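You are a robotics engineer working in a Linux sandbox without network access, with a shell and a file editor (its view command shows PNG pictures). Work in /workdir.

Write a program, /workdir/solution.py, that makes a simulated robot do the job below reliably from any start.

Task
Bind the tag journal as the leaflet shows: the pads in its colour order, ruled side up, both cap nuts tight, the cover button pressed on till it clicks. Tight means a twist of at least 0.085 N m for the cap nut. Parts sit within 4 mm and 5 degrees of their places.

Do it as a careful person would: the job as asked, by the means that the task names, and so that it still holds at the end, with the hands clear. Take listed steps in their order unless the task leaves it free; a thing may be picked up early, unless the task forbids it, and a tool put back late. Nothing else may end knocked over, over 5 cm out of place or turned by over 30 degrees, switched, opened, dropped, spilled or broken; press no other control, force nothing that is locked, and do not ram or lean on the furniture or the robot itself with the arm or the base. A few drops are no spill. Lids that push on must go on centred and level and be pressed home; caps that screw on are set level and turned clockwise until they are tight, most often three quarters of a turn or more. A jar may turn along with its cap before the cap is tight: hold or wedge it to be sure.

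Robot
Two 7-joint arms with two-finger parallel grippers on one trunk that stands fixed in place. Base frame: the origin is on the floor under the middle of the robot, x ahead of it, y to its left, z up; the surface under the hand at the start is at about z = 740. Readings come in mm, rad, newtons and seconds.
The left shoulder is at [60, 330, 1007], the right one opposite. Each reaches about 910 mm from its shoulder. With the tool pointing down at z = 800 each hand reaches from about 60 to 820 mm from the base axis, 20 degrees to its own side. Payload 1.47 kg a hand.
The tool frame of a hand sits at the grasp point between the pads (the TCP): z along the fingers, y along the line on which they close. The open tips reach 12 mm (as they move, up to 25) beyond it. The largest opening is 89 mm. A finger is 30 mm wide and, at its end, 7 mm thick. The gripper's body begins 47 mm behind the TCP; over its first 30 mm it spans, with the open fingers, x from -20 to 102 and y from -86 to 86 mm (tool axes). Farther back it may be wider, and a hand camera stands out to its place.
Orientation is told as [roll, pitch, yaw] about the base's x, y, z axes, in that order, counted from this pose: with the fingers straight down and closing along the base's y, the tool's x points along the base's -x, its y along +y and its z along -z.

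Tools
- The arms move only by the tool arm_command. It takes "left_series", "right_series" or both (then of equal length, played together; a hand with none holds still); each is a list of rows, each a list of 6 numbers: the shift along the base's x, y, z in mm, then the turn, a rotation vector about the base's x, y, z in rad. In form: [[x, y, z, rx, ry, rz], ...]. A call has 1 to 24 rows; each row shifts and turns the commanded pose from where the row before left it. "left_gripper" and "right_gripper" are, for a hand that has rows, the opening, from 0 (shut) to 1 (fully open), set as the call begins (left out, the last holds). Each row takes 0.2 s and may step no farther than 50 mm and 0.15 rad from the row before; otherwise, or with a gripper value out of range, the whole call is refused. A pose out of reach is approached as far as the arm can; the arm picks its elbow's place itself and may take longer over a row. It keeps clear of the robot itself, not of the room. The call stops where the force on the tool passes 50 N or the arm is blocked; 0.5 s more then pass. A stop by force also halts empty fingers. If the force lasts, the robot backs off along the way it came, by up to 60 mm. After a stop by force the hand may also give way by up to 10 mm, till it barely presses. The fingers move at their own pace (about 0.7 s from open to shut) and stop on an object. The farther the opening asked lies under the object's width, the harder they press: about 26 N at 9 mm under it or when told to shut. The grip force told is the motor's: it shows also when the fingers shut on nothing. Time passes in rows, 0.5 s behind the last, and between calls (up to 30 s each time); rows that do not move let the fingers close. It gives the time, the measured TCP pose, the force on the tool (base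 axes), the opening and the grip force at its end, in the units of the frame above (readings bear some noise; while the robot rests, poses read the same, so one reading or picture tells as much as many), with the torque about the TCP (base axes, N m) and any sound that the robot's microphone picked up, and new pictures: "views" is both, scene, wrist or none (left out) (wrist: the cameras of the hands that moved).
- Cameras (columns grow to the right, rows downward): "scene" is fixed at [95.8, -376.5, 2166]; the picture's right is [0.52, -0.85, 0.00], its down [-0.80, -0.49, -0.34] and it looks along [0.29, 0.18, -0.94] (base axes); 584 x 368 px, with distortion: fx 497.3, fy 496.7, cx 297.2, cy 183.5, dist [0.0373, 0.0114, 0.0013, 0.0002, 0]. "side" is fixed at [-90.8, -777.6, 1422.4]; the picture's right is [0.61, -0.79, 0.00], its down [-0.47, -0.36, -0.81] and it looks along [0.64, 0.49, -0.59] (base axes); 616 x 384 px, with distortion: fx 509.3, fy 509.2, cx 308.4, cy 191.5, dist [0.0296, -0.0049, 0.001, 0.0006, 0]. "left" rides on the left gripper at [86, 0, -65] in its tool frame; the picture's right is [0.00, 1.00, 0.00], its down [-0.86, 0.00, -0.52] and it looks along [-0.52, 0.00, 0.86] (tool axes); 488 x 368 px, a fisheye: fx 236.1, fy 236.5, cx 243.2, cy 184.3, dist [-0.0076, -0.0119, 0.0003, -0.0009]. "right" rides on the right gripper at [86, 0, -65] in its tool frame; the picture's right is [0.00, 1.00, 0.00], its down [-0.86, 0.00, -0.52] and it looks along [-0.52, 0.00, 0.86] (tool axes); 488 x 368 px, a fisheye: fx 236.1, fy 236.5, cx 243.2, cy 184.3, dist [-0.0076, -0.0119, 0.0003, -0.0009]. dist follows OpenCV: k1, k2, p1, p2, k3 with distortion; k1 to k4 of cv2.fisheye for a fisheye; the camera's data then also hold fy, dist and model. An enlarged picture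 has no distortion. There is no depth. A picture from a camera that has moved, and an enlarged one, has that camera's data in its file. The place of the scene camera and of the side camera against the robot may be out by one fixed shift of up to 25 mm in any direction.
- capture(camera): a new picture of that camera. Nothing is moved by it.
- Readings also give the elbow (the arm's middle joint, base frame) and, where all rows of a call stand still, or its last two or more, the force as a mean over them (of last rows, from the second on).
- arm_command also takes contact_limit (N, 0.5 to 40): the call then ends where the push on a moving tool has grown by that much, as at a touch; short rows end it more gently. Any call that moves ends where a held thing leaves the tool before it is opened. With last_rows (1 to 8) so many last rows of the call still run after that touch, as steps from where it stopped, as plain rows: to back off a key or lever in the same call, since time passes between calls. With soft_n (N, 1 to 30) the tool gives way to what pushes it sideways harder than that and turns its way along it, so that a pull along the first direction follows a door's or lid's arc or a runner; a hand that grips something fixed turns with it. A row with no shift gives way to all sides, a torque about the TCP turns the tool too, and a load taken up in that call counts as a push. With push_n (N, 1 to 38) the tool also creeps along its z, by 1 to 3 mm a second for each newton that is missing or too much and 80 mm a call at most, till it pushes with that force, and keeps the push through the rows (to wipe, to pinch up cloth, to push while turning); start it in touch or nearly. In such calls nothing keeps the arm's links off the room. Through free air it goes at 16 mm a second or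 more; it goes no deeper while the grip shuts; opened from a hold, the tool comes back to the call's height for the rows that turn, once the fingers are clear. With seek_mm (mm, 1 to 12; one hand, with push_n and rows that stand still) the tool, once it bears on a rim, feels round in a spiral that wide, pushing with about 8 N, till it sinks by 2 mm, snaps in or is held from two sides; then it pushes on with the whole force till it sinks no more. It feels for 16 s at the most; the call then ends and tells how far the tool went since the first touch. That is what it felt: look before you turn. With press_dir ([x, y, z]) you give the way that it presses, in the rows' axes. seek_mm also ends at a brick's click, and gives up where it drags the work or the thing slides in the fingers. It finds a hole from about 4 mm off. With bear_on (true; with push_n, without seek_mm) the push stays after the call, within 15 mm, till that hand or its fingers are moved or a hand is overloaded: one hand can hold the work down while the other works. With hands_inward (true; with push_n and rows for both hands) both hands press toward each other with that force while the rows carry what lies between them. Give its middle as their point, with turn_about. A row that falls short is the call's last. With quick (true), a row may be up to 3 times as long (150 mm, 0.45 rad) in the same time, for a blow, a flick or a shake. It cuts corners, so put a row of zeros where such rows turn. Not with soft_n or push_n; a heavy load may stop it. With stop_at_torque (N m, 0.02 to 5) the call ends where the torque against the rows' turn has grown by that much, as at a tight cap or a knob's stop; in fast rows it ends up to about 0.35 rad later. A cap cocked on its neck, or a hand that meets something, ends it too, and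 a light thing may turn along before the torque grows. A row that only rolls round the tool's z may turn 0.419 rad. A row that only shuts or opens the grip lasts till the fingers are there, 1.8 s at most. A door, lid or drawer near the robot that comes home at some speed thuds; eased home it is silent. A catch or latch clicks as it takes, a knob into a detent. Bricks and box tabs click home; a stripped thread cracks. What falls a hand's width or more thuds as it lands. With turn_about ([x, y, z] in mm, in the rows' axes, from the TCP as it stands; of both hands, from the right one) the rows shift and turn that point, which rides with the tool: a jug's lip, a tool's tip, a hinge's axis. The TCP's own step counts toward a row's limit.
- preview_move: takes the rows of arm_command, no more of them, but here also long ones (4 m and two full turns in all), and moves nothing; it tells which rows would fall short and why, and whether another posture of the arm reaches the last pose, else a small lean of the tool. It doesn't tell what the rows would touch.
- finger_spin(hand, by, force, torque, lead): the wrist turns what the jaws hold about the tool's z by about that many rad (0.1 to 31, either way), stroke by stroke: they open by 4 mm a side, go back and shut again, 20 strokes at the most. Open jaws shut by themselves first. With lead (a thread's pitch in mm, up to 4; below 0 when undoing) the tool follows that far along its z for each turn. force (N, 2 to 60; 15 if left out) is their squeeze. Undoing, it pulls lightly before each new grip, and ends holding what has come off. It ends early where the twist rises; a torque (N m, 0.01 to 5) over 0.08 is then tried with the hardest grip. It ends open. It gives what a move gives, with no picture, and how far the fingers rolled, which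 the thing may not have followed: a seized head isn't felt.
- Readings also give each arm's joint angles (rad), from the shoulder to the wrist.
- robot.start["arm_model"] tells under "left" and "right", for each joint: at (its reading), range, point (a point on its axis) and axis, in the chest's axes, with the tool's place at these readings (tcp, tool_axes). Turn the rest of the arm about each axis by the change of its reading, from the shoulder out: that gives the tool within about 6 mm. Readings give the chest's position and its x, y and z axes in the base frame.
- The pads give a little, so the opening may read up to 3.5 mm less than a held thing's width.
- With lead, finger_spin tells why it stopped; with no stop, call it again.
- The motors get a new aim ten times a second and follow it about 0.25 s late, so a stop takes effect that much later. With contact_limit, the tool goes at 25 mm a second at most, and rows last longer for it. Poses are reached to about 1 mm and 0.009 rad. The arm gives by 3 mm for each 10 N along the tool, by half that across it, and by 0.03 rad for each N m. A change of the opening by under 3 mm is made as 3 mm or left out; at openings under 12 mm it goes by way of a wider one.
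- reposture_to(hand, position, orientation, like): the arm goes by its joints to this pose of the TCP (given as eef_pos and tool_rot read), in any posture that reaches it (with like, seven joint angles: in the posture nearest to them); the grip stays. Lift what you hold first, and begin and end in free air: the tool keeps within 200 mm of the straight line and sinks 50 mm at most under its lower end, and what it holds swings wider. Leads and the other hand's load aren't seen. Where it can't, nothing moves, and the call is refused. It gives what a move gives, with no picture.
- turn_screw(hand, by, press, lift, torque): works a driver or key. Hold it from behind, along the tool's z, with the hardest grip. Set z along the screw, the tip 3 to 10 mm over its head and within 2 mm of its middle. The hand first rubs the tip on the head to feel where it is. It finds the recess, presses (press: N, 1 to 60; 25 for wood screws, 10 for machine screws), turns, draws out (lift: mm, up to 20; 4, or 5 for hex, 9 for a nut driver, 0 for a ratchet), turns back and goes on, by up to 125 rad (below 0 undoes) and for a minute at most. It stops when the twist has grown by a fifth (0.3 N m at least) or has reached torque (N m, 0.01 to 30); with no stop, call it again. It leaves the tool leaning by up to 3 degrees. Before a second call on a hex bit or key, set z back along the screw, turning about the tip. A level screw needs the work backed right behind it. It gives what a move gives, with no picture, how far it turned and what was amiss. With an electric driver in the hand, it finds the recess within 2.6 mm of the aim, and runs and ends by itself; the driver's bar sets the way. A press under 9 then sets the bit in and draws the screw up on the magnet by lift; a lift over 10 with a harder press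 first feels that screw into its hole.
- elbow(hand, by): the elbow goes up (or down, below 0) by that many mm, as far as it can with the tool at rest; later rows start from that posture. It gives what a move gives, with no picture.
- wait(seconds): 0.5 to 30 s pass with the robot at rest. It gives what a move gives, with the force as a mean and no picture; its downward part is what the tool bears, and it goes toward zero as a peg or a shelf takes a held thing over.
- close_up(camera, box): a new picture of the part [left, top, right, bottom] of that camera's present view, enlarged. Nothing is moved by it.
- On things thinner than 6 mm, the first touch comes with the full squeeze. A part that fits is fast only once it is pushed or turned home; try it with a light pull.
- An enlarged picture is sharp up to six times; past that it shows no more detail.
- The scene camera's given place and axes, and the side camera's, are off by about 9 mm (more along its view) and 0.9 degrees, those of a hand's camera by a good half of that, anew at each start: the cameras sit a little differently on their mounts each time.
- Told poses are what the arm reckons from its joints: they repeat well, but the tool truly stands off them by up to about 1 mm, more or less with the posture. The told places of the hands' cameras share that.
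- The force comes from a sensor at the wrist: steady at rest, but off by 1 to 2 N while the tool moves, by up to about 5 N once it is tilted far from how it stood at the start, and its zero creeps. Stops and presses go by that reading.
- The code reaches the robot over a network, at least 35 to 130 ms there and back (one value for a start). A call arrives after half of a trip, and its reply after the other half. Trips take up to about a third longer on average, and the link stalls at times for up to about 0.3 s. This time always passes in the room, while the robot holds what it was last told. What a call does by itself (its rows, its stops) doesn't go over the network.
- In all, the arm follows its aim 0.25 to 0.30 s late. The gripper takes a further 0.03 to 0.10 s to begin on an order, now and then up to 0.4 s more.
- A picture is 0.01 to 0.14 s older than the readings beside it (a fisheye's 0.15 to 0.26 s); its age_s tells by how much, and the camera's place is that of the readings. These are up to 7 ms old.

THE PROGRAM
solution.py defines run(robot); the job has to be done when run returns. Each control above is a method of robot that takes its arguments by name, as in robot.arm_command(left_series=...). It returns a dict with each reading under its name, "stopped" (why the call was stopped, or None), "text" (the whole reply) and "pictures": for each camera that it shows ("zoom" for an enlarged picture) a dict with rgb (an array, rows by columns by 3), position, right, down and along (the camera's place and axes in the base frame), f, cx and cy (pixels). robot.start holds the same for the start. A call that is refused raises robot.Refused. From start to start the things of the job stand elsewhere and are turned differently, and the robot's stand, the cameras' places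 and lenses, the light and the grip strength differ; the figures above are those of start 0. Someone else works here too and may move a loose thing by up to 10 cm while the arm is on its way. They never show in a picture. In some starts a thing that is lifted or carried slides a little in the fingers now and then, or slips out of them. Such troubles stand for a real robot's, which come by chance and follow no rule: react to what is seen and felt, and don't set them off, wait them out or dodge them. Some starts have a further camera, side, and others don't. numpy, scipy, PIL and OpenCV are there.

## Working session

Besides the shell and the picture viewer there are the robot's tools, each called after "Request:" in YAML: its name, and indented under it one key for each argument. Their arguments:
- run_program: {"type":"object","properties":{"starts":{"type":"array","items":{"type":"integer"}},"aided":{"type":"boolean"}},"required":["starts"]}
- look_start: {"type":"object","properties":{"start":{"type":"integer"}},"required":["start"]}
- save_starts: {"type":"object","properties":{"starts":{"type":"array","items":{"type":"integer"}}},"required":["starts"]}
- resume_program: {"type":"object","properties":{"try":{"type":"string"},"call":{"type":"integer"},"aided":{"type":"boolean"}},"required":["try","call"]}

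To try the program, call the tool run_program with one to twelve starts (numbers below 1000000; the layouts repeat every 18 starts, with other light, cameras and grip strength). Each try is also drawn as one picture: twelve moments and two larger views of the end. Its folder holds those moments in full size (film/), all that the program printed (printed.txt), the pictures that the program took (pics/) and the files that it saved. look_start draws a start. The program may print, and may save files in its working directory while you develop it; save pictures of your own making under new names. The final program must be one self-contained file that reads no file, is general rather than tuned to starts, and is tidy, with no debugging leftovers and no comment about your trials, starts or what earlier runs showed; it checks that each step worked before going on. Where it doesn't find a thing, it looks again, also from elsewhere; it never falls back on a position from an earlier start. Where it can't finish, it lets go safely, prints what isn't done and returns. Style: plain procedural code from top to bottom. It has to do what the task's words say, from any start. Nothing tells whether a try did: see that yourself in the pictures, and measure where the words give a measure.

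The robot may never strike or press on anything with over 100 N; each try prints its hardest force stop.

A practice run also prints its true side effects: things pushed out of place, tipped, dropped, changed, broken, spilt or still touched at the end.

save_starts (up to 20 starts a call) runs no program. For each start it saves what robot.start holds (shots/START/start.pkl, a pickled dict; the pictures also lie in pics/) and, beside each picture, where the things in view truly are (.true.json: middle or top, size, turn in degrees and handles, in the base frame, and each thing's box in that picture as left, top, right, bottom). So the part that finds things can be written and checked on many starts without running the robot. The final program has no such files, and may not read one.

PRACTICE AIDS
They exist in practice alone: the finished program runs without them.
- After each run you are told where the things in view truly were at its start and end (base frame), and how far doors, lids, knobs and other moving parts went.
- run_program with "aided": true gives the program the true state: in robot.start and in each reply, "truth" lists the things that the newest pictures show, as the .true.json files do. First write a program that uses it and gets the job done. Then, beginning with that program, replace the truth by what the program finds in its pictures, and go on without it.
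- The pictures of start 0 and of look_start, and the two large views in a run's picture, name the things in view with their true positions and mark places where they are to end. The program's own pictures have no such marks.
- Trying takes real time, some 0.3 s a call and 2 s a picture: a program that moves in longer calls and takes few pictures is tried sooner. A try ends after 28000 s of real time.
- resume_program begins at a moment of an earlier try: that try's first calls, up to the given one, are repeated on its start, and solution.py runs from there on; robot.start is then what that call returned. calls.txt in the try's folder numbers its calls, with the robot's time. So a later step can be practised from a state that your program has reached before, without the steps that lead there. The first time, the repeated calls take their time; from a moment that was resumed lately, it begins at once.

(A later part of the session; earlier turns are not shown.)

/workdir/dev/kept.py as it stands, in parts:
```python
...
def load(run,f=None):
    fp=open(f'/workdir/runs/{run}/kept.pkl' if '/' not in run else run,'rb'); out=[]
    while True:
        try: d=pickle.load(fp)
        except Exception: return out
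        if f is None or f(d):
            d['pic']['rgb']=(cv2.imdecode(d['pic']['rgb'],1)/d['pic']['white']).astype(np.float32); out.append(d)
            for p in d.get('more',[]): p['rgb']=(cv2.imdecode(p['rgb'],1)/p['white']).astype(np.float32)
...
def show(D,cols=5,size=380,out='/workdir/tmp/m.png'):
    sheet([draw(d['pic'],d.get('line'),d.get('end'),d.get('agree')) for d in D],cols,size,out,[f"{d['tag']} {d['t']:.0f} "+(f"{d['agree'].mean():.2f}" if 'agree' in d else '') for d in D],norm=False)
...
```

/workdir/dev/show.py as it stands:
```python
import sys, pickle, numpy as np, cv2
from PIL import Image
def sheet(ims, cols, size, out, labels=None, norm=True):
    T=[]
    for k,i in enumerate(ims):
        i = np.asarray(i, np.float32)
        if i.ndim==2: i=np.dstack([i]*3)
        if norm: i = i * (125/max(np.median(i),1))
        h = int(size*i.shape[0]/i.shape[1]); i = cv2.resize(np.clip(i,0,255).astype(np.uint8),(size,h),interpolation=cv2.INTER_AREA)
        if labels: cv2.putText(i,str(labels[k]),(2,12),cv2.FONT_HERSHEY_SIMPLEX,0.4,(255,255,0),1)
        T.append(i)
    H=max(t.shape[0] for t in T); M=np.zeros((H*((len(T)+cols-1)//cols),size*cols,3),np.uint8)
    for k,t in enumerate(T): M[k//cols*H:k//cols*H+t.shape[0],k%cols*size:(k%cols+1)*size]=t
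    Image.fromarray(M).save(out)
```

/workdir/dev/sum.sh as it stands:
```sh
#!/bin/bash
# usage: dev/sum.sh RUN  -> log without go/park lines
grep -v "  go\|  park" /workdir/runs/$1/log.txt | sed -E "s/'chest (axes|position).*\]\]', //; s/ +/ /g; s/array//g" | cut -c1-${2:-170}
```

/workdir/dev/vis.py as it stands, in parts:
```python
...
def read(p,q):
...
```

```bash
cd /workdir && sed -n 830,1242p dev/sol.py
```

```text
        fingertip = compose(turned, np.r_[-corner, 0, above - height, 0, tilt, 0])
        grasp = compose(fingertip, np.r_[15, 0, tip(width), 0, 0, 0])
        twist = wrap(grasp[3] - bearing(hand, grasp))
        grasp[3] = bearing(hand, grasp) + twist
        plain = tilt == 0 and ahead == usual and not askew
        direct = plain and hand == "right" and (kind in HOLES or kind in RIMS)
        crowded = blocked(ground, grasp, width + 12) ** (0.5 if length == width else 1)
        cost = (risk(hand, grasp, width + 12) + strain(hand, lifted(hand, grasp)) + 2 * tilt + 0.1 * abs(twist)
                + askew * (1 + 2 * abs(np.sin(2 * turn))) + (not plain) + (not direct) + (hand == "left")
                + 13 * crowded + abs(ahead) / 200 + rolled)
        yield cost, hand, grasp, kind, pose if askew else turned, direct


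def way_out(kind, part, ground):
    """The shift that takes a part to the freest place near by, with room for the fingers."""
    length, width, _ = SIZES[kind]
    points, options = ground[::2, ::2], []
    x, y, _ = np.moveaxis(local(np.r_[part[:4], 0, 0], points), -1, 0)
    outside = (np.abs(x) > length / 2 + 4) | (np.abs(y) > width / 2 + 4)
    weight = (points[..., 2] > 0) * outside + 3 * (beside_journal(points) < 20) * (length != width)
    for distance, angle in itertools.product((18, 30, 45, 60, 80), np.radians(np.arange(0, 360, 22.5))):
        dx, dy = distance * np.cos(angle), distance * np.sin(angle)
        covered = [(np.abs(x - k * dx) < length / 2) & (np.abs(y - k * dy) < width / 2) for k in np.linspace(0.2, 1, 5)]
        if length == width:
            cost = 30 * np.any(covered, 0) + 2 * (np.hypot(x - dx, y - dy) < width / 2 + 20)
        else:
            fingers = (np.abs(x - dx) < 26) & (np.abs(y - dy) < width / 2 + 22)
            cost = 3 * fingers + np.any(covered, 0) + covered[-1]
        shift = np.r_[axes([0, 0, 0, part[3], 0, 0]) @ [dx, dy, 0], 0, 0, 0]
        options.append(((weight * cost).sum() + distance + max(0, part[0] - 700) * shift[0] / 20, shift))
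    return min(options, key=lambda option: option[0])[1]


def draw_clear(robot, kind, part, ground):
    """Slide a part away from what keeps the fingers from its sides, with shut fingers on its middle."""
    options, shift = [], way_out(kind, part, ground)
    for hand, tilt, turn in itertools.product(SHOULDERS, (0, 0.45, 0.75, 1), np.linspace(-1.6, 1.6, 9)):
        pose = compose(np.r_[part[:3], bearing(hand, part) + turn, tilt, 0], np.r_[15 * (tilt > 0), 0, tip(0), 0, 0, 0])
        cost = sum(risk(hand, stop, 0) + 10 * blocked(ground, stop, 0) * (kind not in HOLES) for stop in (pose, pose + shift))
        options.append((cost + tilt + abs(turn) / 10 + (hand == "left"), hand, pose))
    cost, hand, pose = min(options, key=lambda option: option[0])
    if cost == np.inf:
        raise Setback("it is out of reach")
    travel(robot, hand, raised(pose, 40), 0)
    go(robot, hand, raised(pose, -15), touch=4)
    if told(hand)[2] > pose[2] + 7:
        raise Setback("the fingers do not get down to it")
    rows = [[0.0] * 6] * 2 + [(shift / 16).tolist()] * 16
    note(hand, robot.arm_command(**{hand + "_series": rows}, push_n=6, press_dir=[0, 0, -1]))
    log("draw", pose, shift, told(hand), NOW["stopped"])  # dev
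    go(robot, hand, raised(AIM[hand], 30))


def push_along(robot, kind, part, ground):
    """Push a plate lengthwise on its rest, so that one end comes to stand out from its neighbour."""
    length, width, height = SIZES[kind]
    options = []
    for hand, side, turn in itertools.product(SHOULDERS, (-1, 1), (0, np.pi)):
        twist = wrap(part[3] + turn - bearing(hand, part))
        end = np.r_[place(part, [-side * length / 2, 0, -height]), bearing(hand, part) + twist, 0, 0]
        along = side * np.r_[np.cos(part[3]), np.sin(part[3]), 0, 0, 0, 0]
        pose, grasp = raised(end - 21 * along, tip(24)), raised(end + (length + 12) * along, tip(width))
        cost = (risk(hand, pose, 24) + risk(hand, grasp, width + 12) + 0.1 * abs(twist) + (hand == "left")
                + 10 * blocked(ground, pose, 24) + 20 * blocked(ground, grasp, width + 12))
        options.append((cost, hand, pose, along))
    cost, hand, pose, along = min(options, key=lambda option: option[0])
    if cost == np.inf:
        raise Setback("it is out of reach")
    travel(robot, hand, raised(pose, 40), 24, still=1)
    go(robot, hand, pose, touch=4)
    log("push along", pose, along[:2], cost, told(hand)[2] - pose[2])  # dev
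    go(robot, hand, raised(AIM[hand] + 31 * along, 0.5), touch=8)
    go(robot, hand, AIM[hand] - 4 * along, raised(AIM[hand] - 4 * along, 30))


def make_room(robot, kind, part, ground):
    """Shift a part that the fingers cannot get round."""
    on_rest = kind in ("pad", "cover") and part[2] > TABLE + 12 and beside_journal(part[:3]) > 60
    (push_along if on_rest else draw_clear)(robot, kind, part, ground)


def pick_up(robot, hand, kind, pose, grasp):
    """Close the fingers on a part. Gives False where they are stopped on their way down to it."""
    width = SIZES[kind][1]
    FAILED.append(grasp)
    travel(robot, hand, raised(grasp, 50), width + 12, still=1)
    go(robot, hand, grasp, touch=5)
    short = told(hand)[2] - grasp[2]
    if short < 2.5 or kind not in HOLES:
        go(robot, hand, raised(AIM[hand], 1.0 * (short > 1.5)), width=width - 9, still=4)
    log("pick", kind, hand, grasp, short, NOW[hand + "_width"])  # dev
    if abs(NOW[hand + "_width"] - width) > 3.5:
        go(robot, hand, width=max(width + 12, NOW[hand + "_width"] + 4), still=3)
        go(robot, hand, raised(AIM[hand], 30))
        if short > (1 if kind in ("pad", "cover") else 4):
            return False
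        raise Setback("the fingers did not close on it")
    FAILED.pop()
    HELD[hand] = kind, compose(inverse(told(hand)), pose)
    return True


def holds(hand):
    return hand in HELD and NOW[hand + "_width"] > SIZES[HELD[hand][0]][1] - 4


def let_go(robot, hand):
    go(robot, hand, raised(AIM[hand], 0.5))
    go(robot, hand, width=NOW[hand + "_width"] + 10, still=3)
    del HELD[hand]
    go(robot, hand, raised(AIM[hand], 25))
    go(robot, hand, lifted(hand, AIM[hand]), width=OPEN)


def put_aside(robot, hand):
    """Set the held part down on a free part of the table, tipping a toppled nut over. Gives its pose there."""
    kind, held = HELD[hand]
    tilt = np.clip(-held[4] * np.cos(held[3]), -0.3, 1.1)
    if kind.endswith(" nut") and abs(wrap(held[3])) + abs(held[4]) < 0.15:
        tilt = 1.1
    points, busy = clutter([440, -100], 240, 4)
    room = cv2.distanceTransform(np.pad(~busy, 1).astype(np.uint8), cv2.DIST_L2, 5)[1:-1, 1:-1] * 4
    lowest = 15 * np.sin(abs(tilt)) + tip(SIZES[kind][1]) * np.cos(tilt)
    wanted = min(room.max(), 100 if SIZES[kind][0] > 100 or tilt > 1 else 60)
    options = []
    for spot, gap in zip(points[::5, ::5].reshape(-1, 3), room[::5, ::5].ravel()):
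        for heading in (-1.9, -1.4, -0.7, 0, 0.7, 1.4) if gap > 0.6 * wanted else ():
            pose = np.r_[spot[:2], TABLE + lowest, heading, tilt, 0]
            pose[:2] -= (axes(pose) @ held[:3])[:2]
            cost = (risk(hand, pose, 60) + strain("right", np.r_[pose[:3], wrap(heading + held[3]), 0, 0])
                    + max(0, wanted - gap) / 10 + np.linalg.norm(pose[:2] - AIM[hand][:2]) / 400
                    + (hand == "left") * max(0, -40 - spot[1]) / 20 + max(0, 340 - spot[0]) / 40
                    + 0.4 * abs(abs(heading - bearing(hand, spot)) - 1.3 * (tilt > 0.2)) + is_near(pose, FAILED, 30))
            options.append((cost, pose))
    _, pose = min(options, key=lambda option: option[0])
    FAILED.append(pose)
    travel(robot, hand, raised(pose, 30), still=1)
    go(robot, hand, raised(pose, -2), touch=4)
    log("aside", hand, pose, told(hand)[2] - pose[2])  # dev
    FAILED.pop()
    let_go(robot, hand)
    return compose(pose, held)


def turn_over(robot, hand, button):
    """Turn an upturned button in two quarter turns, taking a new hold while it stands on its edge."""
    hold, options = np.r_[10.5, 0, tip(22) - 4, 0, 0, 0], []
    for turn in (-1.9, -1.3, -0.7, 0.7, 1.3, 1.9):
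        steep, level = (compose(np.r_[button[:2], TABLE + height, bearing(hand, button) + turn, tilt, 0], hold)
                        for height, tilt in ((6.5, 1.1), (11.5, -0.3)))
        options.append((risk(hand, steep, 34) + risk(hand, level, 34), steep, level))
    _, steep, level = min(options, key=lambda option: option[0])
    for rise in (0, 4.5):
        if not pick_up(robot, hand, "upturned button", button, raised(steep, rise)):
            raise Setback("it could not be turned over")
        travel(robot, hand, raised(level, 15), still=1)
        go(robot, hand, raised(level, -2), touch=3)
        log("turn over", told(hand) - level, NOW[hand + "_width"])  # dev
        let_go(robot, hand)


def in_hand(robot):
    """Look how the part sits in the right hand, where it may have slid."""
    kind, expected = HELD["right"]
    plate, hand, line = kind in HOLES, told("right"), outline(kind)
    if plate:
        x, y, _ = place(expected, line[:, :3]).T
        line = line[(x > 25) | (np.abs(y) < 24) & (x > -15)]
    pose = compose(hand, expected)
    pic = picture(robot, "right", place(pose, [HOLES.get(kind, 0), 0, 0]), 40 if plate else 20)
    fits = []
    for x, z, tilt in ((0, 0, 0), (0, -4, 0), (0, 4, 0), (5, 0, 0), (-5, 0, 0), (0, 0, 0.1), (0, 0, -0.1)):
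        fits.append(fit([pic], line, compose(pose, np.r_[x, 0, z, 0, tilt, 0]), [2, 2, 2, 0.03 * plate, 0.1, 0.02],
                        4 if plate else 2, SIZES[kind][2] * plate))
        if fits[-1][1] > 0.75:
            break
    pose, agree, _ = max(fits, key=lambda result: result[1])
    held = compose(inverse(hand), pose)
    log("in hand", kind, held, held - expected, np.array([f[1] for f in fits]))  # dev
    if agree < 0.6 or abs(held[4]) > (0.3 if plate else 0.15):
        raise Setback("it does not sit in the fingers as it should")
    HELD["right"] = kind, held


def set_on(robot, target, point, pin_top):
    """Bring the held part over the pins and lower it, most exactly at the given point of its underside.

    Gives how far above the target it comes to bear, or minus infinity if it meets nothing.
    """
    kind, held = HELD["right"]
    hover = raised(target, pin_top + 5 - place(target, point)[2])
    above = compose(raised(hover, 10), inverse(held * BETWEEN_JAWS))
    if kind in ("pad", "cover") and beside_journal(AIM["right"][:3]) > 0:
        travel(robot, "right", above - np.r_[160 * axes(target)[:, 0], 0, 0, 0], still=0)
    travel(robot, "right", above)
    if kind != "button":
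        in_hand(robot)
    held = HELD["right"][1] * BETWEEN_JAWS
    if kind in RIMS:
        held = np.r_[place(held, point) - point, 0, 0, 0]
    for _ in range(5):
        go(robot, "right", compose(hover, inverse(held)))
        reached = compose(told("right"), held)
        miss = place(reached, point) - place(target, point)
        if np.linalg.norm(miss[:2]) < 0.35 and abs(reached[3] - target[3]) < 0.012:
            break
    log("line up", miss, reached[3:] - target[3:])  # dev
    go(robot, "right", raised(AIM["right"], -miss[2] - 5), still=0, touch=4)
    height = (place(compose(told("right"), held), point) - place(target, point))[2]
    log("lower", height, NOW["stopped"] is not None)  # dev
    return height if NOW["stopped"] else -np.inf


# The steps of the leaflet

def seat(kind):
    """The pose that the next plate has when it is threaded on the posts."""
    return compose(SCENE["journal"], np.r_[-HOLES[kind], 0, SIZES[kind][2], 0, 0, 0])


def is_seated(kind, pose):
    holes = [[HOLES[kind], y, 0] for y in (-18, 18)]
    miss = place(pose, holes) - place(seat(kind), holes)
    return np.abs(miss[:, :2]).max() < 2.5 and np.abs(miss[:, 2]).max() < 4


def thread_plate(robot, kind):
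    """Lower a pad, the cover or the strip over the posts and let go."""
    for nudge in NUDGES:
        target = seat(kind) + [*nudge, 0, 0, 0, 0]
        height = set_on(robot, target, np.array([HOLES[kind], 0, -SIZES[kind][2]]), POST_TOP)
        if -5 < height < POST_TOP - SCENE["journal"][2] - 5:
            return let_go(robot, "right")
        find_posts(robot)
    raise Setback("its holes do not go over the posts")


def square_up(robot):
    """Close the jaws on the sides of the stack, so that its plates lie straight."""
    grasp = np.r_[place(SCENE["journal"], [-62, 0, 0])[:2], BOARD_TOP + 3 + tip(56), SCENE["journal"][3], 0, 0]
    travel(robot, "right", raised(grasp, 75), 78, still=1)
    go(robot, "right", grasp, touch=5)
    go(robot, "right", width=53, still=4)
    log("square", grasp, told("right"), NOW["right_width"], NOW["right_wrist_force"])  # dev
    go(robot, "right", width=78, still=3)


def set_nut(robot, post):
    """Stand the held cap nut on its post, and press it down lightly before letting go."""
    for attempt, nudge in enumerate(NUDGES):
        target = np.r_[post[:2] + nudge, POST_TOP - 4 + 13, 0, 0, 0]
        if -5 < set_on(robot, target, np.array([0, 0, -13]), POST_TOP) < 2.2 + 0.3 * attempt:
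            note("right", robot.arm_command(right_series=[[0.0] * 6] * 6, push_n=5))
            log("nut pushed", told("right"), NOW["right_wrist_force"])  # dev
            go(robot, "right", width=22, still=3)
            del HELD["right"]
            return
        post[:] = find_pin(robot, "post", post, 5)
    raise Setback("it does not go on its post")


def spin_nut(robot, grasp, turn, twist):
    """Turn a nut clockwise, by so much at the most. Tells whether it has reached the twist."""
    go(robot, "right", np.r_[grasp[:3], AIM["right"][3], 0, 0], width=22)
    stopped = note("right", robot.finger_spin(hand="right", by=turn, force=15, torque=twist, lead=0.8))["stopped"] or ""
    log("spin", twist, told("right"), NOW["right_grip_force"], NOW["text"].split("\n")[-3:])  # dev
    if "on nothing" in stopped or NOW["right_width"] < 16:
        raise Setback("the fingers lost it")
    return "torque asked for" in stopped


def tighten_nut(robot, post):
    """Screw the nut on its post down till it is tight, and look that it sits on the strip."""
    down = np.r_[post[:2], SCENE["journal"][2] + 13, 0, 0, 0]
    grasp = raised(down, 4 - 13 + tip(14))
    if np.linalg.norm(AIM["right"][:3] - grasp[:3]) > 15:
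        travel(robot, "right", raised(grasp, 30), 26, still=1)
        go(robot, "right", grasp, touch=5)
    if not any(spin_nut(robot, grasp, 12, TIGHT) for _ in range(8)):
        raise Setback("it does not get tight")
    spin_nut(robot, grasp, 2, SNUG)
    go(robot, "right", np.r_[post[:2], down[2] + 20, AIM["right"][3], 0, 0], width=26, still=4)
    pose, agree, _ = fit([picture(robot, "right", down[:3], 20)], outline("nut"), down, [1, 1, 4, 0, 0, 0], 2)
    log("seated nut", pose - down, agree)  # dev
    if agree < 0.5 or abs(pose[2] - down[2] + 0.5) > 3:
        raise Setback("it is not down on the strip")
    CAPPED.append(post)


def press_button(robot, stud):
    """Press the held button on the cover's stud till it clicks, or else holds against a light pull."""
    if set_on(robot, np.r_[stud[:2], stud[2] - 3 + 8.5, 0, 0, 0], np.array([0, 0, -8.5]), stud[2] + 1) < -5:
        stud[:] = find_pin(robot, "stud", stud, 8)
        raise Setback("it does not meet the stud")
    heard = NOW["text"]
    for push in ({"push_n": 13}, {"push_n": 20, "seek_mm": 5}, {"push_n": 30}):
        heard += note("right", robot.arm_command(right_series=[[0.0] * 6] * 8, **push))["text"]
        log("push", push, told("right"), NOW["text"].split("\n")[-2:])  # dev
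        if re.search("heard:.*(snap|click)", heard):
            return let_go(robot, "right")
    pressed = AIM["right"]
    go(robot, "right", raised(pressed, 23), still=4)
    log("pull", NOW["right_wrist_force"])  # dev
    if NOW["right_wrist_force"][2] > -2.5:
        raise Setback("it does not click")
    go(robot, "right", pressed, touch=8)
    let_go(robot, "right")


def find_target(robot, kind):
    """Measure what the next part goes on: both posts, the next bare post or the stud."""
    if kind == "button":
        return find_pin(robot, "stud", place(SCENE["journal"], [-97, 0, -1]), 8)
    if kind == "nut":
        if not CAPPED:
            square_up(robot)
        return find_pin(robot, "post", np.r_[place(SCENE["journal"], [0, -18 if CAPPED else 18, 0])[:2], POST_TOP - 2], 5)
    return find_posts(robot)


def fit_part(robot, part, pin):
    """Fetch a part, by way of the table in front if the right hand cannot take it as it is, and put it on."""
    for _ in range(8):
        joints = NOW["right_joint angles"]
        if abs(joints[0]) > 1.6 or joints[5] < 0:
            park(robot, "right")
        kind, pose, pic = locate(robot, part)
        if kind in HOLES and is_seated(kind, pose):
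            log("seated", kind, pose - seat(kind))  # dev
            SCENE["journal"][2] += SIZES[kind][2]
            return
        if kind == "nut" and np.linalg.norm(pose[:2] - pin[:2]) < 6:
            return tighten_nut(robot, np.r_[pose[:2], pin[2]])
        ground = relief(pic, kind, pose)
        cost, hand, grasp, kind, pose, direct = min(grasps(kind, pose, ground), key=lambda option: option[0])
        log("grasp", kind, cost, hand, grasp, direct)  # dev
        if cost > (10 if kind.endswith(tuple(HOLES)) else 25):
            make_room(robot, kind, pose, ground)
            continue
        if not pick_up(robot, hand, kind, pose, grasp):
            if beside_journal(pose[:3]) > 0:
                make_room(robot, kind, pose, ground)
            raise Setback("something is in the fingers' way")
        if not direct:
            LEADS[part[0]][0] = put_aside(robot, hand)
            if kind == "upturned button":
                turn_over(robot, hand, LEADS[part[0]][0])
            park(robot, hand)
        elif kind in HOLES:
            thread_plate(robot, kind)
            LEADS[part[0]][0] = seat(kind)
        elif kind == "button":
            return press_button(robot, pin)
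        else:
            set_nut(robot, pin)
            LEADS[part[0]][0] = np.r_[pin, 0, 0, 0]
            return tighten_nut(robot, pin)
    raise Setback("it could not be brought to its place")


def clear_hands(robot, name):
    """Put down what is held, note where a part was left or lost, and take the hands away."""
    for hand in SHOULDERS:
        try:
            if holds(hand):
                LEADS[name].insert(0, put_aside(robot, hand))
        finally:
            if hand in HELD and not holds(hand):
                LEADS[name].insert(0, AIM[hand])
                del HELD[hand]
            if hand not in HELD and NOW[hand + "_grip_force"] > 3:
                go(robot, hand, width=NOW[hand + "_width"] + 10, still=3)
            park(robot, hand)


def persist(robot, name, step, *arguments):
    """Try a step till it works, getting the hands clear after each setback."""
    LEADS.setdefault(name, [])
    for attempt in range(12):
        try:
            if attempt:
                clear_hands(robot, name)
            return step(robot, *arguments)
        except (Setback, robot.Refused) as setback:
            print(f"{name}: {setback}")
            log("SETBACK", name, setback)  # dev
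    raise Setback(name)


def run(robot):
    for hand in SHOULDERS:
        note(hand, robot.start)
        lens = prepared(robot.start["pictures"][hand])
        LENS[hand] = dict(lens, position=local(AIM[hand], lens["position"]), axes=axes(AIM[hand]).T @ lens["axes"],
                          error=np.zeros(6))
    todo = [("pads", "pad", None), ("cover", "cover", RED), ("strip", "strip", BLACK),
            ("first cap nut", "nut", BRASS), ("second cap nut", "nut", BRASS), ("button", "button", None)]
    try:
        persist(robot, "start", clear_hands, "start")
        todo[:1] = persist(robot, "looking round", get_ready)
        while todo:
            name, kind, _ = todo[0]
            checkpoint(todo)  # dev
            pin = persist(robot, name, find_target, kind)
            persist(robot, name, fit_part, todo[0], pin)
            del todo[0]
        print("The journal is bound.")
    except Setback:
        print("Not done:", ", ".join(name for name, _, _ in todo))
    try:
        persist(robot, "end", clear_hands, "end")
    except Setback:
        print("The hands could not be taken clear.")
```

```bash
cd /workdir && cat dev/s.sh dev/g.sh dev/x_drop3.py; ls runs/045_start1817; grep -n "out of reach" runs/045_start1817/log.txt | head -5; cat runs/045_start1817/printed.txt | tail -40
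```

```text
#!/bin/bash
# usage: dev/s.sh RUN t0 t1 [width] -> short log in a time window
/workdir/dev/sum.sh $1 200 | awk -v a=$2 -v b=$3 '$1>=a && $1<=b' | grep -v "facing\|pin post\|journal\|blob\|line up\|ends" | sed 's/\. /  /g; s/ -0\b/ 0/g; s/\([0-9][0-9]\)\.[0-9]*/\1/g; s/[][(),]/ /g; s/  */ /g' | cut -c1-${4:-120}
#!/bin/bash
# usage: dev/g.sh RUN t0 t1 -> log with moves in a time window
awk -v a=$2 -v b=$3 '$1>=a && $1<=b' /workdir/runs/$1/log.txt | grep -v "facing\|pin post\|journal\|blob\|ends" | sed -E 's/(go (right|left) \[[^]]*\]) \[[^]]*\]/\1/; s/(park (right|left)).*/\1/; s/None//; s/stopped in row [0-9]+ \((right|left) hand\): the force on the tool changed.*was asked[^[]*/TOUCH/' | sed 's/\. /  /g; s/ -0\b/ 0/g; s/[][(),]/ /g; s/  */ /g' | cut -c1-${4:-140}

_go, DROPPED, LASTHELD = go, {}, [None]
RNG = np.random.default_rng()
def go(robot, hand, *goals, **kw):
    if hand in HELD and len(goals) > 4 and HELD[hand] is not LASTHELD[0]:
        LASTHELD[0] = HELD[hand]
        kind = HELD[hand][0]
        key = (SCENE["journal"][2], len(CAPPED))
        if DROPPED.get(key, 0) < (1 if kind in ("pad",) else 2) and RNG.random() < 0.85:
            DROPPED[key] = DROPPED.get(key, 0) + 1
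            far = 135 if kind in ("pad", "cover") else 250
            good = [k for k, g in enumerate(goals) if 15 < np.linalg.norm(g[:2] - AIM[hand][:2]) < far]
            if good:
                k = RNG.choice(good)
                f = RNG.random()
                _go(robot, hand, *goals[:k], goals[k] * f + goals[max(k - 1, 0)] * (1 - f), still=0)
                log("DROP", kind, told(hand))
                _go(robot, hand, raised(AIM[hand], 0.1), width=NOW[hand + "_width"] + 6, still=2)
                NOW[hand + "_width"] = 0
                raise Setback("forced drop")
    return _go(robot, hand, *goals, **kw)
calls.txt
film
film.png
kept.pkl
log.txt
pics
printed.txt
solution.py
state.pkl
survey.pkl
706:1142   go right [329.8   48.5  867.4   -0.69   1.1    0.  ] [ 1.36  1.06  0.03  1.26  2.22 -1.59 -0.68] 88.7 [-2.4, -2.2, -1.6] None ['right hand out of reach, approached as far as the arm can: row 3 (row 3: the arm would meet the other arm; short by 8.0 mm and 0.0 rad)']
707:1142 SETBACK second cap nut a pose is out of reach
708:1143   go right [329.8   48.6  868.3   -0.69   1.1   -0.  ] [ 1.36  1.06  0.03  1.26  2.22 -1.59 -0.68] 88.7 [-2.2, -1.9, -2.0] None ['right hand out of reach, approached as far as the arm can: row 1 (row 1: the arm would meet the other arm; short by 7.0 mm and 0.0 rad)']
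709:1143 SETBACK second cap nut a pose is out of reach
710:1144   go right [329.7   48.5  868.2   -0.69   1.1   -0.  ] [ 1.36  1.06  0.03  1.26  2.22 -1.59 -0.68] 88.7 [-2.2, -1.9, -2.1] None ['right hand out of reach, approached as far as the arm can: row 1 (row 1: the arm would meet the other arm; short by 7.0 mm and 0.0 rad)']
pad 1: forced drop
pad 2: forced drop
pad 3: forced drop
pad 4: forced drop
pad 5: forced drop
pad 7: forced drop
cover: forced drop
cover: forced drop
strip: forced drop
strip: forced drop
first cap nut: forced drop
first cap nut: the fingers did not close on it
first cap nut: forced drop
second cap nut: forced drop
second cap nut: forced drop
second cap nut: a pose is out of reach
second cap nut: a pose is out of reach
second cap nut: a pose is out of reach
second cap nut: a pose is out of reach
second cap nut: a pose is out of reach
second cap nut: a pose is out of reach
second cap nut: a pose is out of reach
second cap nut: a pose is out of reach
second cap nut: a pose is out of reach
second cap nut: a pose is out of reach
Not done: second cap nut, button
end: a pose is out of reach
end: a pose is out of reach
end: a pose is out of reach
end: a pose is out of reach
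end: a pose is out of reach
end: a pose is out of reach
end: a pose is out of reach
end: a pose is out of reach
end: a pose is out of reach
end: a pose is out of reach
end: a pose is out of reach
end: a pose is out of reach
The hands could not be taken clear.
```

```bash
cd /workdir && for r in 1800 1801 1803 1804 1805; do echo == $r; grep -h "seated nut\|not down" runs/045_start$r/log.txt; done; echo; grep -h "seated nut" runs/026*/log.txt | head -30
```

```text
== 1800
912 seated nut [-0.62  0.77 -0.84  0.    0.    0.  ] 0.38
912 SETBACK first cap nut it is not down on the strip
956 seated nut [-0.22 -0.05 -1.58  0.    0.    0.  ] 0.95
1166 seated nut [-0.01 -0.16 -0.23  0.    0.    0.  ] 0.47
1166 SETBACK second cap nut it is not down on the strip
1209 seated nut [-0.96  0.81 -0.07  0.    0.    0.  ] 0.45
1209 SETBACK second cap nut it is not down on the strip
1252 seated nut [-0.56 -0.33 -1.15  0.    0.    0.  ] 1.0
== 1801
1078 seated nut [-0.27 -0.23 -0.87  0.    0.    0.  ] 0.98
1316 seated nut [-0.51  0.77 -0.94  0.    0.    0.  ] 0.95
== 1803
1004 seated nut [-0.56 -0.71 -1.05  0.    0.    0.  ] 1.0
1390 seated nut [-0.   -0.39 -1.63  0.    0.    0.  ] 1.0
== 1804
1004 seated nut [ 0.4  -0.85  0.26  0.    0.    0.  ] 0.42
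1004 SETBACK first cap nut it is not down on the strip
1047 seated nut [-0.11  0.49 -1.43  0.    0.    0.  ] 1.0
1331 seated nut [ 0.07 -0.64 -2.34  0.    0.    0.  ] 0.95
== 1805
984 seated nut [-0.3  -0.33 -1.22  0.    0.    0.  ] 0.95
1250 seated nut [-0.39 -0.33 -1.3   0.    0.    0.  ] 0.97

707 seated nut [-0.03 -0.1  -1.65  0.    0.    0.  ] 0.88 [0.12]
892 seated nut [-0.31  0.27 -1.22  0.    0.    0.  ] 1.0 [0.12]
847 seated nut [-0.29  0.1  -0.9   0.    0.    0.  ] 0.97 [0.12]
1048 seated nut [-0.1  -0.09 -0.68  0.    0.    0.  ] 0.97 [0.12]
752 seated nut [-0.54  0.37 -2.12  0.    0.    0.  ] 0.97 [0.12]
957 seated nut [-0.46  0.7  -1.52  0.    0.    0.  ] 0.97 [0.11, 0.12]
797 seated nut [-0.26 -0.5   0.33  0.    0.    0.  ] 1.0 [0.12]
999 seated nut [-0.27 -1.31  0.46  0.    0.    0.  ] 0.92 [0.12]
711 seated nut [-0.18 -0.01 -0.7   0.    0.    0.  ] 0.98 [0.12]
905 seated nut [-0.01 -0.31 -2.08  0.    0.    0.  ] 0.93 [0.12]
667 seated nut [-0.73  0.88 -0.88  0.    0.    0.  ] 0.92 [0.12]
861 seated nut [-0.07 -0.22 -2.25  0.    0.    0.  ] 0.93 [0.12]
682 seated nut [-0.13 -0.22 -1.08  0.    0.    0.  ] 0.95 [0.12]
876 seated nut [-0.1  -0.24 -1.41  0.    0.    0.  ] 0.98 [0.12]
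583 seated nut [-0.66  0.39 -2.35  0.    0.    0.  ] 1.0 [0.12]
812 seated nut [-0.05  0.12 -1.03  0.    0.    0.  ] 1.0 [0.12]
808 seated nut [-0.05  0.03 -1.31  0.    0.    0.  ] 0.98 [0.12]
1000 seated nut [-0.03  0.   -1.81  0.    0.    0.  ] 1.0 [0.12]
```

```bash
cd /workdir && sed -n 680,712p runs/045_start1817/log.txt | cut -c1-260; cat dev/kept.py; cat dev/st.py
```

```text
1094   go left [436.3  -17.5  935.2   -0.41   0.7   -0.  ] [ 1.23  0.16 -0.2   2.09  2.23 -0.46 -1.77] 20.1 [0.0, -1.0, 0.0] None []
1098   park left [ 379.4  540.3 1019.7   -0.     0.     0. ] [-0.51 -0.33 -0.06  2.22 -0.02  1.24 -0.56] None
1103   go right [383.5  -55.9  841.9    0.69   0.25   0.  ] [-0.01 -0.08  0.73  2.61  0.14  0.35 -0.09] 88.7 [-0.4, -1.2, 0.3] None []
1103 inspect second cap nut [435.81 -17.42 748.  ] [array([395.81, 107.58, 748.  ,   0.  ,   0.46])]
1107   go right [566.1  -84.5  841.4    0.44   0.25   0.  ] [-0.07  0.38  0.53  2.08 -0.37  0.5   0.27] 88.7 [-0.5, -1.3, 0.2] None []
1107 inspect second cap nut [626.58 -60.32 748.  ] [array([ 647.58, -194.32,  748.  ,    0.  ,    0.14]), array([ 514.58, -161.32,  759.  ,    0.  ,    0.05])]
1111   go right [353.    58.9  841.7    0.91   0.25  -0.  ] [ 0.12  0.17  0.79  2.38 -0.3   0.41  0.23] 88.7 [-0.3, -1.7, 0.5] None []
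1111 inspect second cap nut [395.81 107.58 748.  ] [array([395.81, 109.58, 748.  ,   0.  ,   0.85])]
1113   go right [304.1   78.9  841.1    0.92   0.25  -0.  ] [ 0.16  0.14  0.85  2.41 -0.33  0.41  0.36] 88.7 [-0.4, -1.1, 0.4] None []
1113 blob 6.75
1113 ends 174 127
1113 blob 7.03
1113 stance lying nut 0.35 -0.02 [396.38 109.53 747.29   3.48   0.     0.  ]
1113 grasp lying nut 1.31 right [386.96 106.17 766.55   3.48  -0.     0.  ] False
1120   go right [386.2  105.5  816.4    3.49   0.     0.  ] [ 0.06  0.73  1.02  1.87 -0.75  0.99 -2.07] 25.7 [-0.6, -0.8, 0.3] None []
1120   go right [385.9  105.7  816.9    3.49  -0.     0.  ] [ 0.06  0.73  1.02  1.87 -0.75  0.98 -2.07] 25.7 [-0.9, -0.9, 0.2] None []
1124   go right [386.5  105.9  766.6    3.49  -0.     0.  ] [ 0.11  0.81  0.93  1.88 -0.84  0.9  -2.02] 25.7 [-0.4, -1.1, 0.3] None []
1125   go right [386.6  105.9  766.6    3.49  -0.     0.  ] [ 0.11  0.81  0.93  1.88 -0.84  0.9  -2.02] 13.6 [-0.4, -1.0, 0.5] None []
1125 pick lying nut right [386.96 106.17 766.55   3.48  -0.     0.  ] 0.05 13.6
1131   go right [351.8   71.4  809.1    0.95   0.67   0.  ] [ 0.44  0.34  0.6   2.62  0.41 -0.48 -0.45] 13.6 [-0.7, -1.7, 0.7] None []
1135   go right [328.7   48.7  795.    -0.69   1.1   -0.  ] [ 1.3   1.24  0.16  1.18  2.12 -1.6  -0.57] 13.6 [-2.3, -1.9, -1.9] None []
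1137   go right [329.9   49.4  767.5   -0.69   1.1    0.  ] [ 1.33  1.32  0.1   1.1   2.16 -1.56 -0.58] 13.6 [-1.9, -2.1, -0.6] stopped in row 8 (right hand): the force on the tool changed by as much as was asked; the commanded pose now l []
1137 aside right [330.55  48.16 764.83  -0.7    1.1    0.  ] 2.67
1138   go right [329.9   49.3  767.5   -0.69   1.1   -0.  ] [ 1.33  1.32  0.1   1.1   2.16 -1.56 -0.58] 13.6 [-2.1, -2.1, -1.0] None []
1140   go right [329.9   49.3  767.5   -0.69   1.1   -0.  ] [ 1.33  1.32  0.1   1.1   2.16 -1.56 -0.58] 23.9 [-1.8, -2.2, -1.5] None []
1141   go right [330.1   49.2  793.1   -0.69   1.1   -0.  ] [ 1.33  1.25  0.1   1.16  2.16 -1.57 -0.59] 23.9 [-2.2, -2.3, -2.1] None []
1142   go right [329.8   48.5  867.4   -0.69   1.1    0.  ] [ 1.36  1.06  0.03  1.26  2.22 -1.59 -0.68] 88.7 [-2.4, -2.2, -1.6] None ['right hand out of reach, approached as far as the arm can: row 3 (row 3: the arm would meet the other arm; short by 8.0 mm an
1142 SETBACK second cap nut a pose is out of reach
1143   go right [329.8   48.6  868.3   -0.69   1.1   -0.  ] [ 1.36  1.06  0.03  1.26  2.22 -1.59 -0.68] 88.7 [-2.2, -1.9, -2.0] None ['right hand out of reach, approached as far as the arm can: row 1 (row 1: the arm would meet the other arm; short by 7.0 mm an
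1143 SETBACK second cap nut a pose is out of reach
1144   go right [329.7   48.5  868.2   -0.69   1.1   -0.  ] [ 1.36  1.06  0.03  1.26  2.22 -1.59 -0.68] 88.7 [-2.2, -1.9, -2.1] None ['right hand out of reach, approached as far as the arm can: row 1 (row 1: the arm would meet the other arm; short by 7.0 mm an
1144 SETBACK second cap nut a pose is out of reach
1145   go right [329.7   48.6  868.2   -0.69   1.1   -0.  ] [ 1.36  1.06  0.03  1.26  2.22 -1.59 -0.68] 88.7 [-2.3, -1.8, -2.0] None ['right hand out of reach, approached as far as the arm can: row 1 (row 1: the arm would meet the other arm; short by 7.0 mm an
import pickle,glob,cv2,numpy as np,sys,re
sys.path.insert(0,'/workdir/dev')
import sol
from sol import *
from show import sheet
sol.log=lambda *a:None; sol.keep=lambda *a,**k:None
np.set_printoptions(suppress=True, linewidth=220, precision=2)
def load(run,f=None):
    fp=open(f'/workdir/runs/{run}/kept.pkl' if '/' not in run else run,'rb'); out=[]
    while True:
        try: d=pickle.load(fp)
        except Exception: return out
        if f is None or f(d):
            d['pic']['rgb']=(cv2.imdecode(d['pic']['rgb'],1)/d['pic']['white']).astype(np.float32); out.append(d)
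            for p in d.get('more',[]): p['rgb']=(cv2.imdecode(p['rgb'],1)/p['white']).astype(np.float32)
def draw(p,line=None,pose=None,ag=None):
    im=np.clip(p['rgb']*110/max(np.median(p['rgb']),35),0,255).astype(np.uint8).copy()
    if line is not None:
        for k,(u,v) in enumerate(project(p,place(pose,line[:,:3]))):
            if abs(u)+abs(v)<5000: cv2.circle(im,(int(round(u*8)),int(round(v*8))),8,(0,255,0) if ag is None or ag[k] else (255,0,0),-1,cv2.LINE_AA,3)
    return im
def show(D,cols=5,size=380,out='/workdir/tmp/m.png'):
    sheet([draw(d['pic'],d.get('line'),d.get('end'),d.get('agree')) for d in D],cols,size,out,[f"{d['tag']} {d['t']:.0f} "+(f"{d['agree'].mean():.2f}" if 'agree' in d else '') for d in D],norm=False)
if __name__=='__main__':
    a,b=float(sys.argv[2]),float(sys.argv[3]); show(load(sys.argv[1],lambda d:a<=d['t']<=b and (len(sys.argv)<5 or eval(sys.argv[4]))))
import sys; sys.path.insert(0,'/workdir/dev')
from kept import *
import pickle
def state(run,name):
    f=open(f"/workdir/runs/{run}/state.pkl","rb")
    while True:
        d=pickle.load(f)
        if d["todo"][0][0]==name: break
    for k in ("AIM","LENS","WHITE","LEADS","SCENE","NOW"): getattr(sol,k).update(d[k])
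    sol.CAPPED[:]=d["CAPPED"]; sol.FAILED[:]=d["FAILED"]
    sol.SURVEY[:]=[dict(p,rgb=p["rgb"].astype(np.float32)) for p in pickle.load(open(f"/workdir/runs/{run}/survey.pkl","rb"))]
    SCENE["colours"] = [c for _, k, c in pickle.load(open(f"/workdir/runs/{run}/state.pkl", "rb"))["todo"] if k == "pad"]
    return d["todo"]
```

```bash
cd /workdir && cat > tmp/a.py <<'E'
exec(open('/workdir/dev/st.py').read())
D=load('045_start1800',lambda d:d['tag']=='fit' and any(abs(d['t']-t)<1 for t in (912,956,1166,1209,1252)))+load('045_start1804',lambda d:d['tag']=='fit' and any(abs(d['t']-t)<1 for t in (1004,1047,1331)))
show(D,4,400)
print([(d['t'],d['pic']['rgb'].shape) for d in D])
E
python3 tmp/a.py
```

```text
[(912.5, (488, 488, 3)), (955.5, (488, 488, 3)), (1166.5, (488, 488, 3)), (1208.6, (488, 488, 3)), (1252.0, (488, 488, 3)), (1004.3, (488, 488, 3)), (1046.6, (488, 488, 3)), (1330.8, (488, 488, 3))]
```

View /workdir/tmp/m.png

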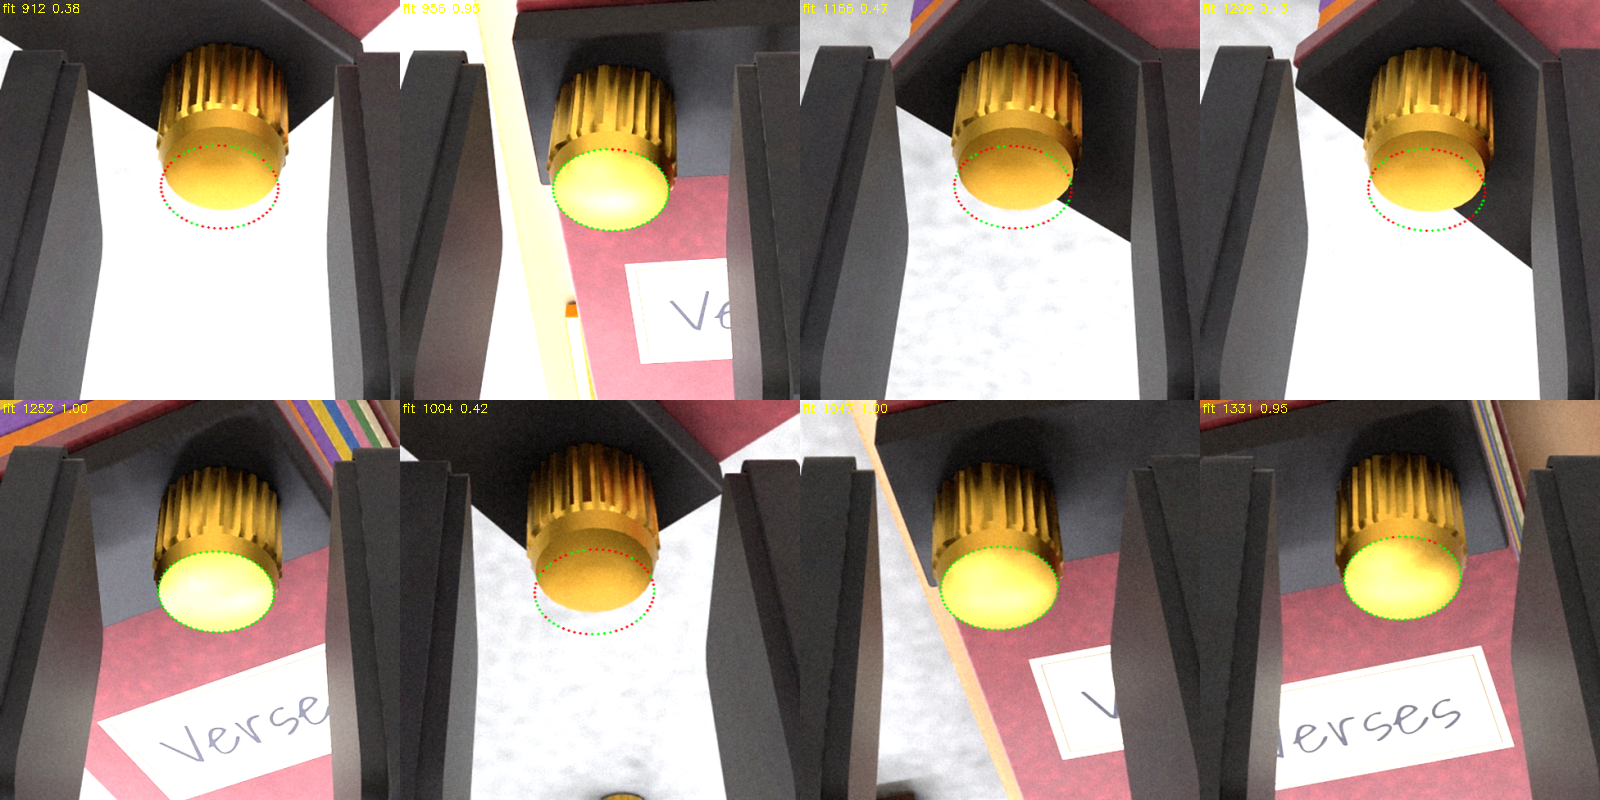

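```bash
cd /workdir && grep -n "DROP\|SETBACK" runs/045_start1802/log.txt | tail -22 | cut -c1-140; t=$(grep "DROP.*strip" runs/045_start1802/log.txt | head -1 | cut -d' ' -f1); dev/g.sh 045_start1802 $((t-25)) $((t+40)) 170
```

```text
252:346 SETBACK pad 4 stopped in row 4 (right hand): the held thing left the tool
334:443 DROP pad [ 479.2  -367.5   851.2     0.15   -0.      0.  ]
336:445 SETBACK pad 6 forced drop
380:490 DROP pad [ 530.3  -101.6   799.8     0.12    0.     -0.  ]
382:492 SETBACK pad 7 forced drop
429:546 DROP cover [ 520.3 -515.9  799.4    0.2   -0.     0. ]
431:548 SETBACK cover forced drop
444:563 SETBACK cover stopped in row 6 (right hand): the held thing left the tool
461:584 SETBACK cover stopped in row 4 (right hand): the held thing left the tool
516:650 DROP crosswise strip [663.6   37.7  803.9   -1.29   0.01  -0.  ]
518:651 SETBACK strip forced drop
586:784 SETBACK strip it is not found
634:873 SETBACK strip it is not found
678:964 SETBACK strip it is not found
728:1061 SETBACK strip it is not found
778:1157 SETBACK strip it is not found
828:1255 SETBACK strip it is not found
878:1350 SETBACK strip it is not found
930:1453 SETBACK strip it is not found
986:1566 SETBACK strip it is not found
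1036:1668 SETBACK strip it is not found
1086:1764 SETBACK strip it is not found
626 go right 587 -283.3 878.6 0 0 0 88.9 0.8 0.2 0.4 
630 go right 587.4 -283.3 935.7 0 0 0 88.9 0.6 0.1 0.0 
632 park right
638 go left 600.1 66.6 835.9 0.45 0.24 0 88.9 0.4 0.3 0.6 
638 inspect strip 667.74 37.2 756 array 668.31 37.77 756 0.26 0.91 
640 go left 609.7 119 836 0.45 0.25 0 88.9 0.6 0.3 0.7 
640 measure strip 667.42 37.85 759.69 0.27 0.06 0.01 0.88 
640 grasp crosswise strip 2.09 left 667.38 38 780.6 -1.3 0.01 0 False
644 go left 667.6 37.9 829.8 -1.3 0.01 0 35.6 0.7 0.3 0.4 
646 go left 667.5 38.2 780.6 -1.3 0.01 0.01 35.6 0.3 0.2 0.3 
648 go left 667.4 38.4 780.6 -1.3 0.01 0.01 24.1 0.5 0.3 0.3 
648 pick crosswise strip left 667.38 38 780.6 -1.3 0.01 0 0.0 24.1
650 go left 663.6 37.7 803.9 -1.29 0.01 0 24.1 0.4 0.1 0.5 
650 DROP crosswise strip 663.6 37.7 803.9 -1.29 0.01 0 
651 go left 662.9 37.6 803.8 -1.29 0.01 0 30.2 0.6 0.0 0.2 
651 SETBACK strip forced drop
653 go left 662.5 37.8 935.1 -1.29 0.01 0 30.2 0.3 0.3 0.3 
655 park left
660 go left 596.4 66.5 835.5 0.45 0.25 0 88.9 0.5 0.2 0.5 'heard: thud' 
660 inspect strip 662.99 37.62 756 
665 go left 596.3 66.4 935.4 0.45 0.25 0 88.9 0.8 0.5 0.3 
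667 park left
670 go right 484.2 -606.8 839 0.58 0.25 0 88.9 0.7 0.3 0.1 
670 inspect strip 545.61 -645.18 756 array 525.61 -658.33 756 0.26 0.25 
676 go right 461.3 -83.4 839.2 0.55 0.25 0 88.9 0.6 0.2 0.3 
676 inspect strip 520.31 -43.37 756 array 484.89 -35.94 756 0.16 0.22 array 512.31 -131.94 756 0.21 0.18 
681 go right 456.9 -530.9 839 0.47 0.25 0 88.9 0.6 0.2 0.1 
681 inspect strip 521.61 -561.18 756 array 522.18 -651.47 756 0.37 0.09 
684 go right 428.7 -453.6 839.5 0.32 0.25 0 88.9 0.6 0.1 0.0 
684 inspect strip 497.61 -475.47 756 array 475.89 -476.61 756 0.26 0.3 
689 go right 454.2 -5.7 838.9 0.69 0.25 0 88.9 0.6 0.4 0.0 
689 inspect strip 508.31 42.34 756 array 496.89 -44.52 756 0 0.16 
```

```bash
cd /workdir && grep -n "DROP\|SETBACK" runs/045_start1816/log.txt | tail -16 | cut -c1-140; t=$(grep "DROP.*strip" runs/045_start1816/log.txt | tail -1 | cut -d' ' -f1); dev/g.sh 045_start1816 $((t-12)) $((t+40)) 170; ls runs/045_start1816/film
```

```text
425:551 DROP cover [ 465.6 -341.3  802.6   -0.1    0.    -0. ]
427:553 SETBACK cover forced drop
476:615 SETBACK strip the fingers did not close on it
510:668 DROP strip [618.9  -41.7  820.4    0.57   0.    -0.02]
512:670 SETBACK strip forced drop
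526:690 DROP strip [ 622.   -103.4   852.8     0.04    0.     -0.  ]
528:692 SETBACK strip forced drop
611:859 SETBACK strip it is not found
673:974 SETBACK strip it is not found
747:1105 SETBACK strip it is not found
764:1128 SETBACK strip it is out of reach
843:1277 SETBACK strip it is not found
895:1380 SETBACK strip it is not found
973:1520 SETBACK strip it is not found
1031:1628 SETBACK strip it is not found
1089:1740 SETBACK strip it is not found
679 go right 560.5 -70.1 836 0.47 0.24 0 88.9 1.4 0.9 1.2 
679 inspect strip 619 -41.73 756 array 623 -48.02 756 0.1 0.77 array 600.71 -90.88 756 1.31 0.25 
681 go right 526.6 -38.7 836.6 0.47 0.25 0 88.9 0.7 -1.2 1.2 
681 measure strip 623.07 -44.45 744.43 0.11 0.09 0 0.87 
681 grasp strip 1.23 right 619.09 -44.81 761.63 0.11 0 0 True
684 go right 619.3 -44.7 811.3 0.11 0 0 70.0 0.7 0.9 0.9 
687 go right 619.7 -44.6 761.3 0.1 0 0.01 70.0 0.7 -1.0 1.3 
689 go right 619.7 -44.6 762.2 0.1 0 0.01 58.1 1.0 -1.1 1.3 
689 pick strip right 619.09 -44.81 761.63 0.11 0 0 0.33 58.1
690 go right 622 -103.4 852.8 0.04 0 0 58.1 1.0 0.5 1.4 
690 DROP strip 622 -103.4 852.8 0.04 0 0 
692 go right 621.8 -104.3 852.5 0.04 0 0 64.0 0.8 0.7 1.1 
692 SETBACK strip forced drop
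693 go right 622 -104.2 935.7 0.04 0 0 64.0 0.9 0.8 0.7 
695 park right
700 go right 560 -125.4 836 0.39 0.25 0 88.9 0.8 -1.0 1.0 
700 inspect strip 621.86 -103.98 756 array 634.43 -115.41 756 1.47 0.42 array 608.72 -218.26 756 -1.52 0.32 
703 go right 563.2 -71.4 836.6 0.47 0.25 0 88.9 0.9 0.8 1.0 
703 inspect strip 623.07 -44.45 756 array 603.07 -85.02 756 -1.52 0.31 
705 go right 571.8 -135.8 890.7 0.36 0.25 0 88.9 1.1 0.8 0.8 
705 inspect strip 634.43 -115.41 810 array 638.43 -114.83 756 1.31 0.38 array 626.43 -188.55 810 1.52 0.35 
708 go right 544.1 -93.9 836.5 0.36 0.25 0 88.9 0.9 -1.0 1.2 
708 measure strip 635.63 -113.29 747.67 1.58 0 0.46 0.29 0.33 0.23 0.34 0.25 0.44 0.27 0.49 0.4 
713 go right 561.9 -202.4 836.5 0.25 0.25 0 88.9 1.2 -1.3 0.9 
713 inspect strip 626.43 -188.55 756 array 608.14 -210.26 756 -1.52 0.5 array 592.72 -301.12 756 0.21 0.33 
718 go right 562.1 -202 935.3 0.25 0.25 0 88.9 0.8 -1.2 1.0 
719 park right
724 go left 603.1 204 847.8 0.23 0.25 0 88.9 -0.2 0.4 0.1 
724 inspect strip 662.59 190.43 756 
726 go left 603.4 203.4 934.7 0.23 0.25 0 88.9 -0.1 0.7 0.9 
727 park left
00_0s.png
01_56s.png
02_112s.png
03_159s.png
04_260s.png
05_404s.png
06_617s.png
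07_804s.png
08_996s.png
09_1164s.png
10_1439s.png
11_1743s.png
```

```bash
cd /workdir && awk '{print}' runs/045_start1802/calls.txt | grep -n "" | sed -n 1,3p | cut -c1-200; grep -E "\b6(49|5[0-9])\.[0-9]" runs/045_start1802/calls.txt | cut -c1-170; grep -E "\b114[0-3]\.[0-9]" runs/045_start1817/calls.txt | cut -c1-170; cat dev/mk.sh dev/build.sh dev/x_resume.py
```

```text
1:1 0.8 s arm_command
2:2 3.8 s reposture_to
3:3 4.6 s arm_command
402 649.6 s arm_command
403 651.0 s arm_command
404 652.7 s arm_command
405 655.0 s reposture_to
560 1141.0 s arm_command
561 1142.2 s arm_command
562 1143.1 s arm_command
#!/bin/bash
# usage: dev/mk.sh RUN "part name" [count]  -> solution.py that resumes at that part
cd /workdir; cat dev/x_resume.py > tmp/x.py
printf 'def run(robot):\n    run_from(robot, "%s", "%s", %s)\n' "$1" "$2" "${3:-99}" >> tmp/x.py
dev/build.sh dev tmp/x.py
#!/bin/bash
cd /workdir
if [ "$1" = dev ]; then cat dev/sol.py dev/log.py $2 > solution.py; else grep -v '# dev$' dev/sol.py > solution.py; fi
python3 -m py_compile solution.py && wc -l solution.py

def run_from(robot, run, name, only=99):
    todo = restore(robot, run, name)
    for hand in SHOULDERS: note(hand, robot.start)
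    try:
        for part in todo[:only]:
            checkpoint([part])
            pin = persist(robot, part[0], find_target, part[1])
            persist(robot, part[0], fit_part, part, pin)
        clear_hands(robot, "end")
    except Setback as e:
        print("not done", e)
```

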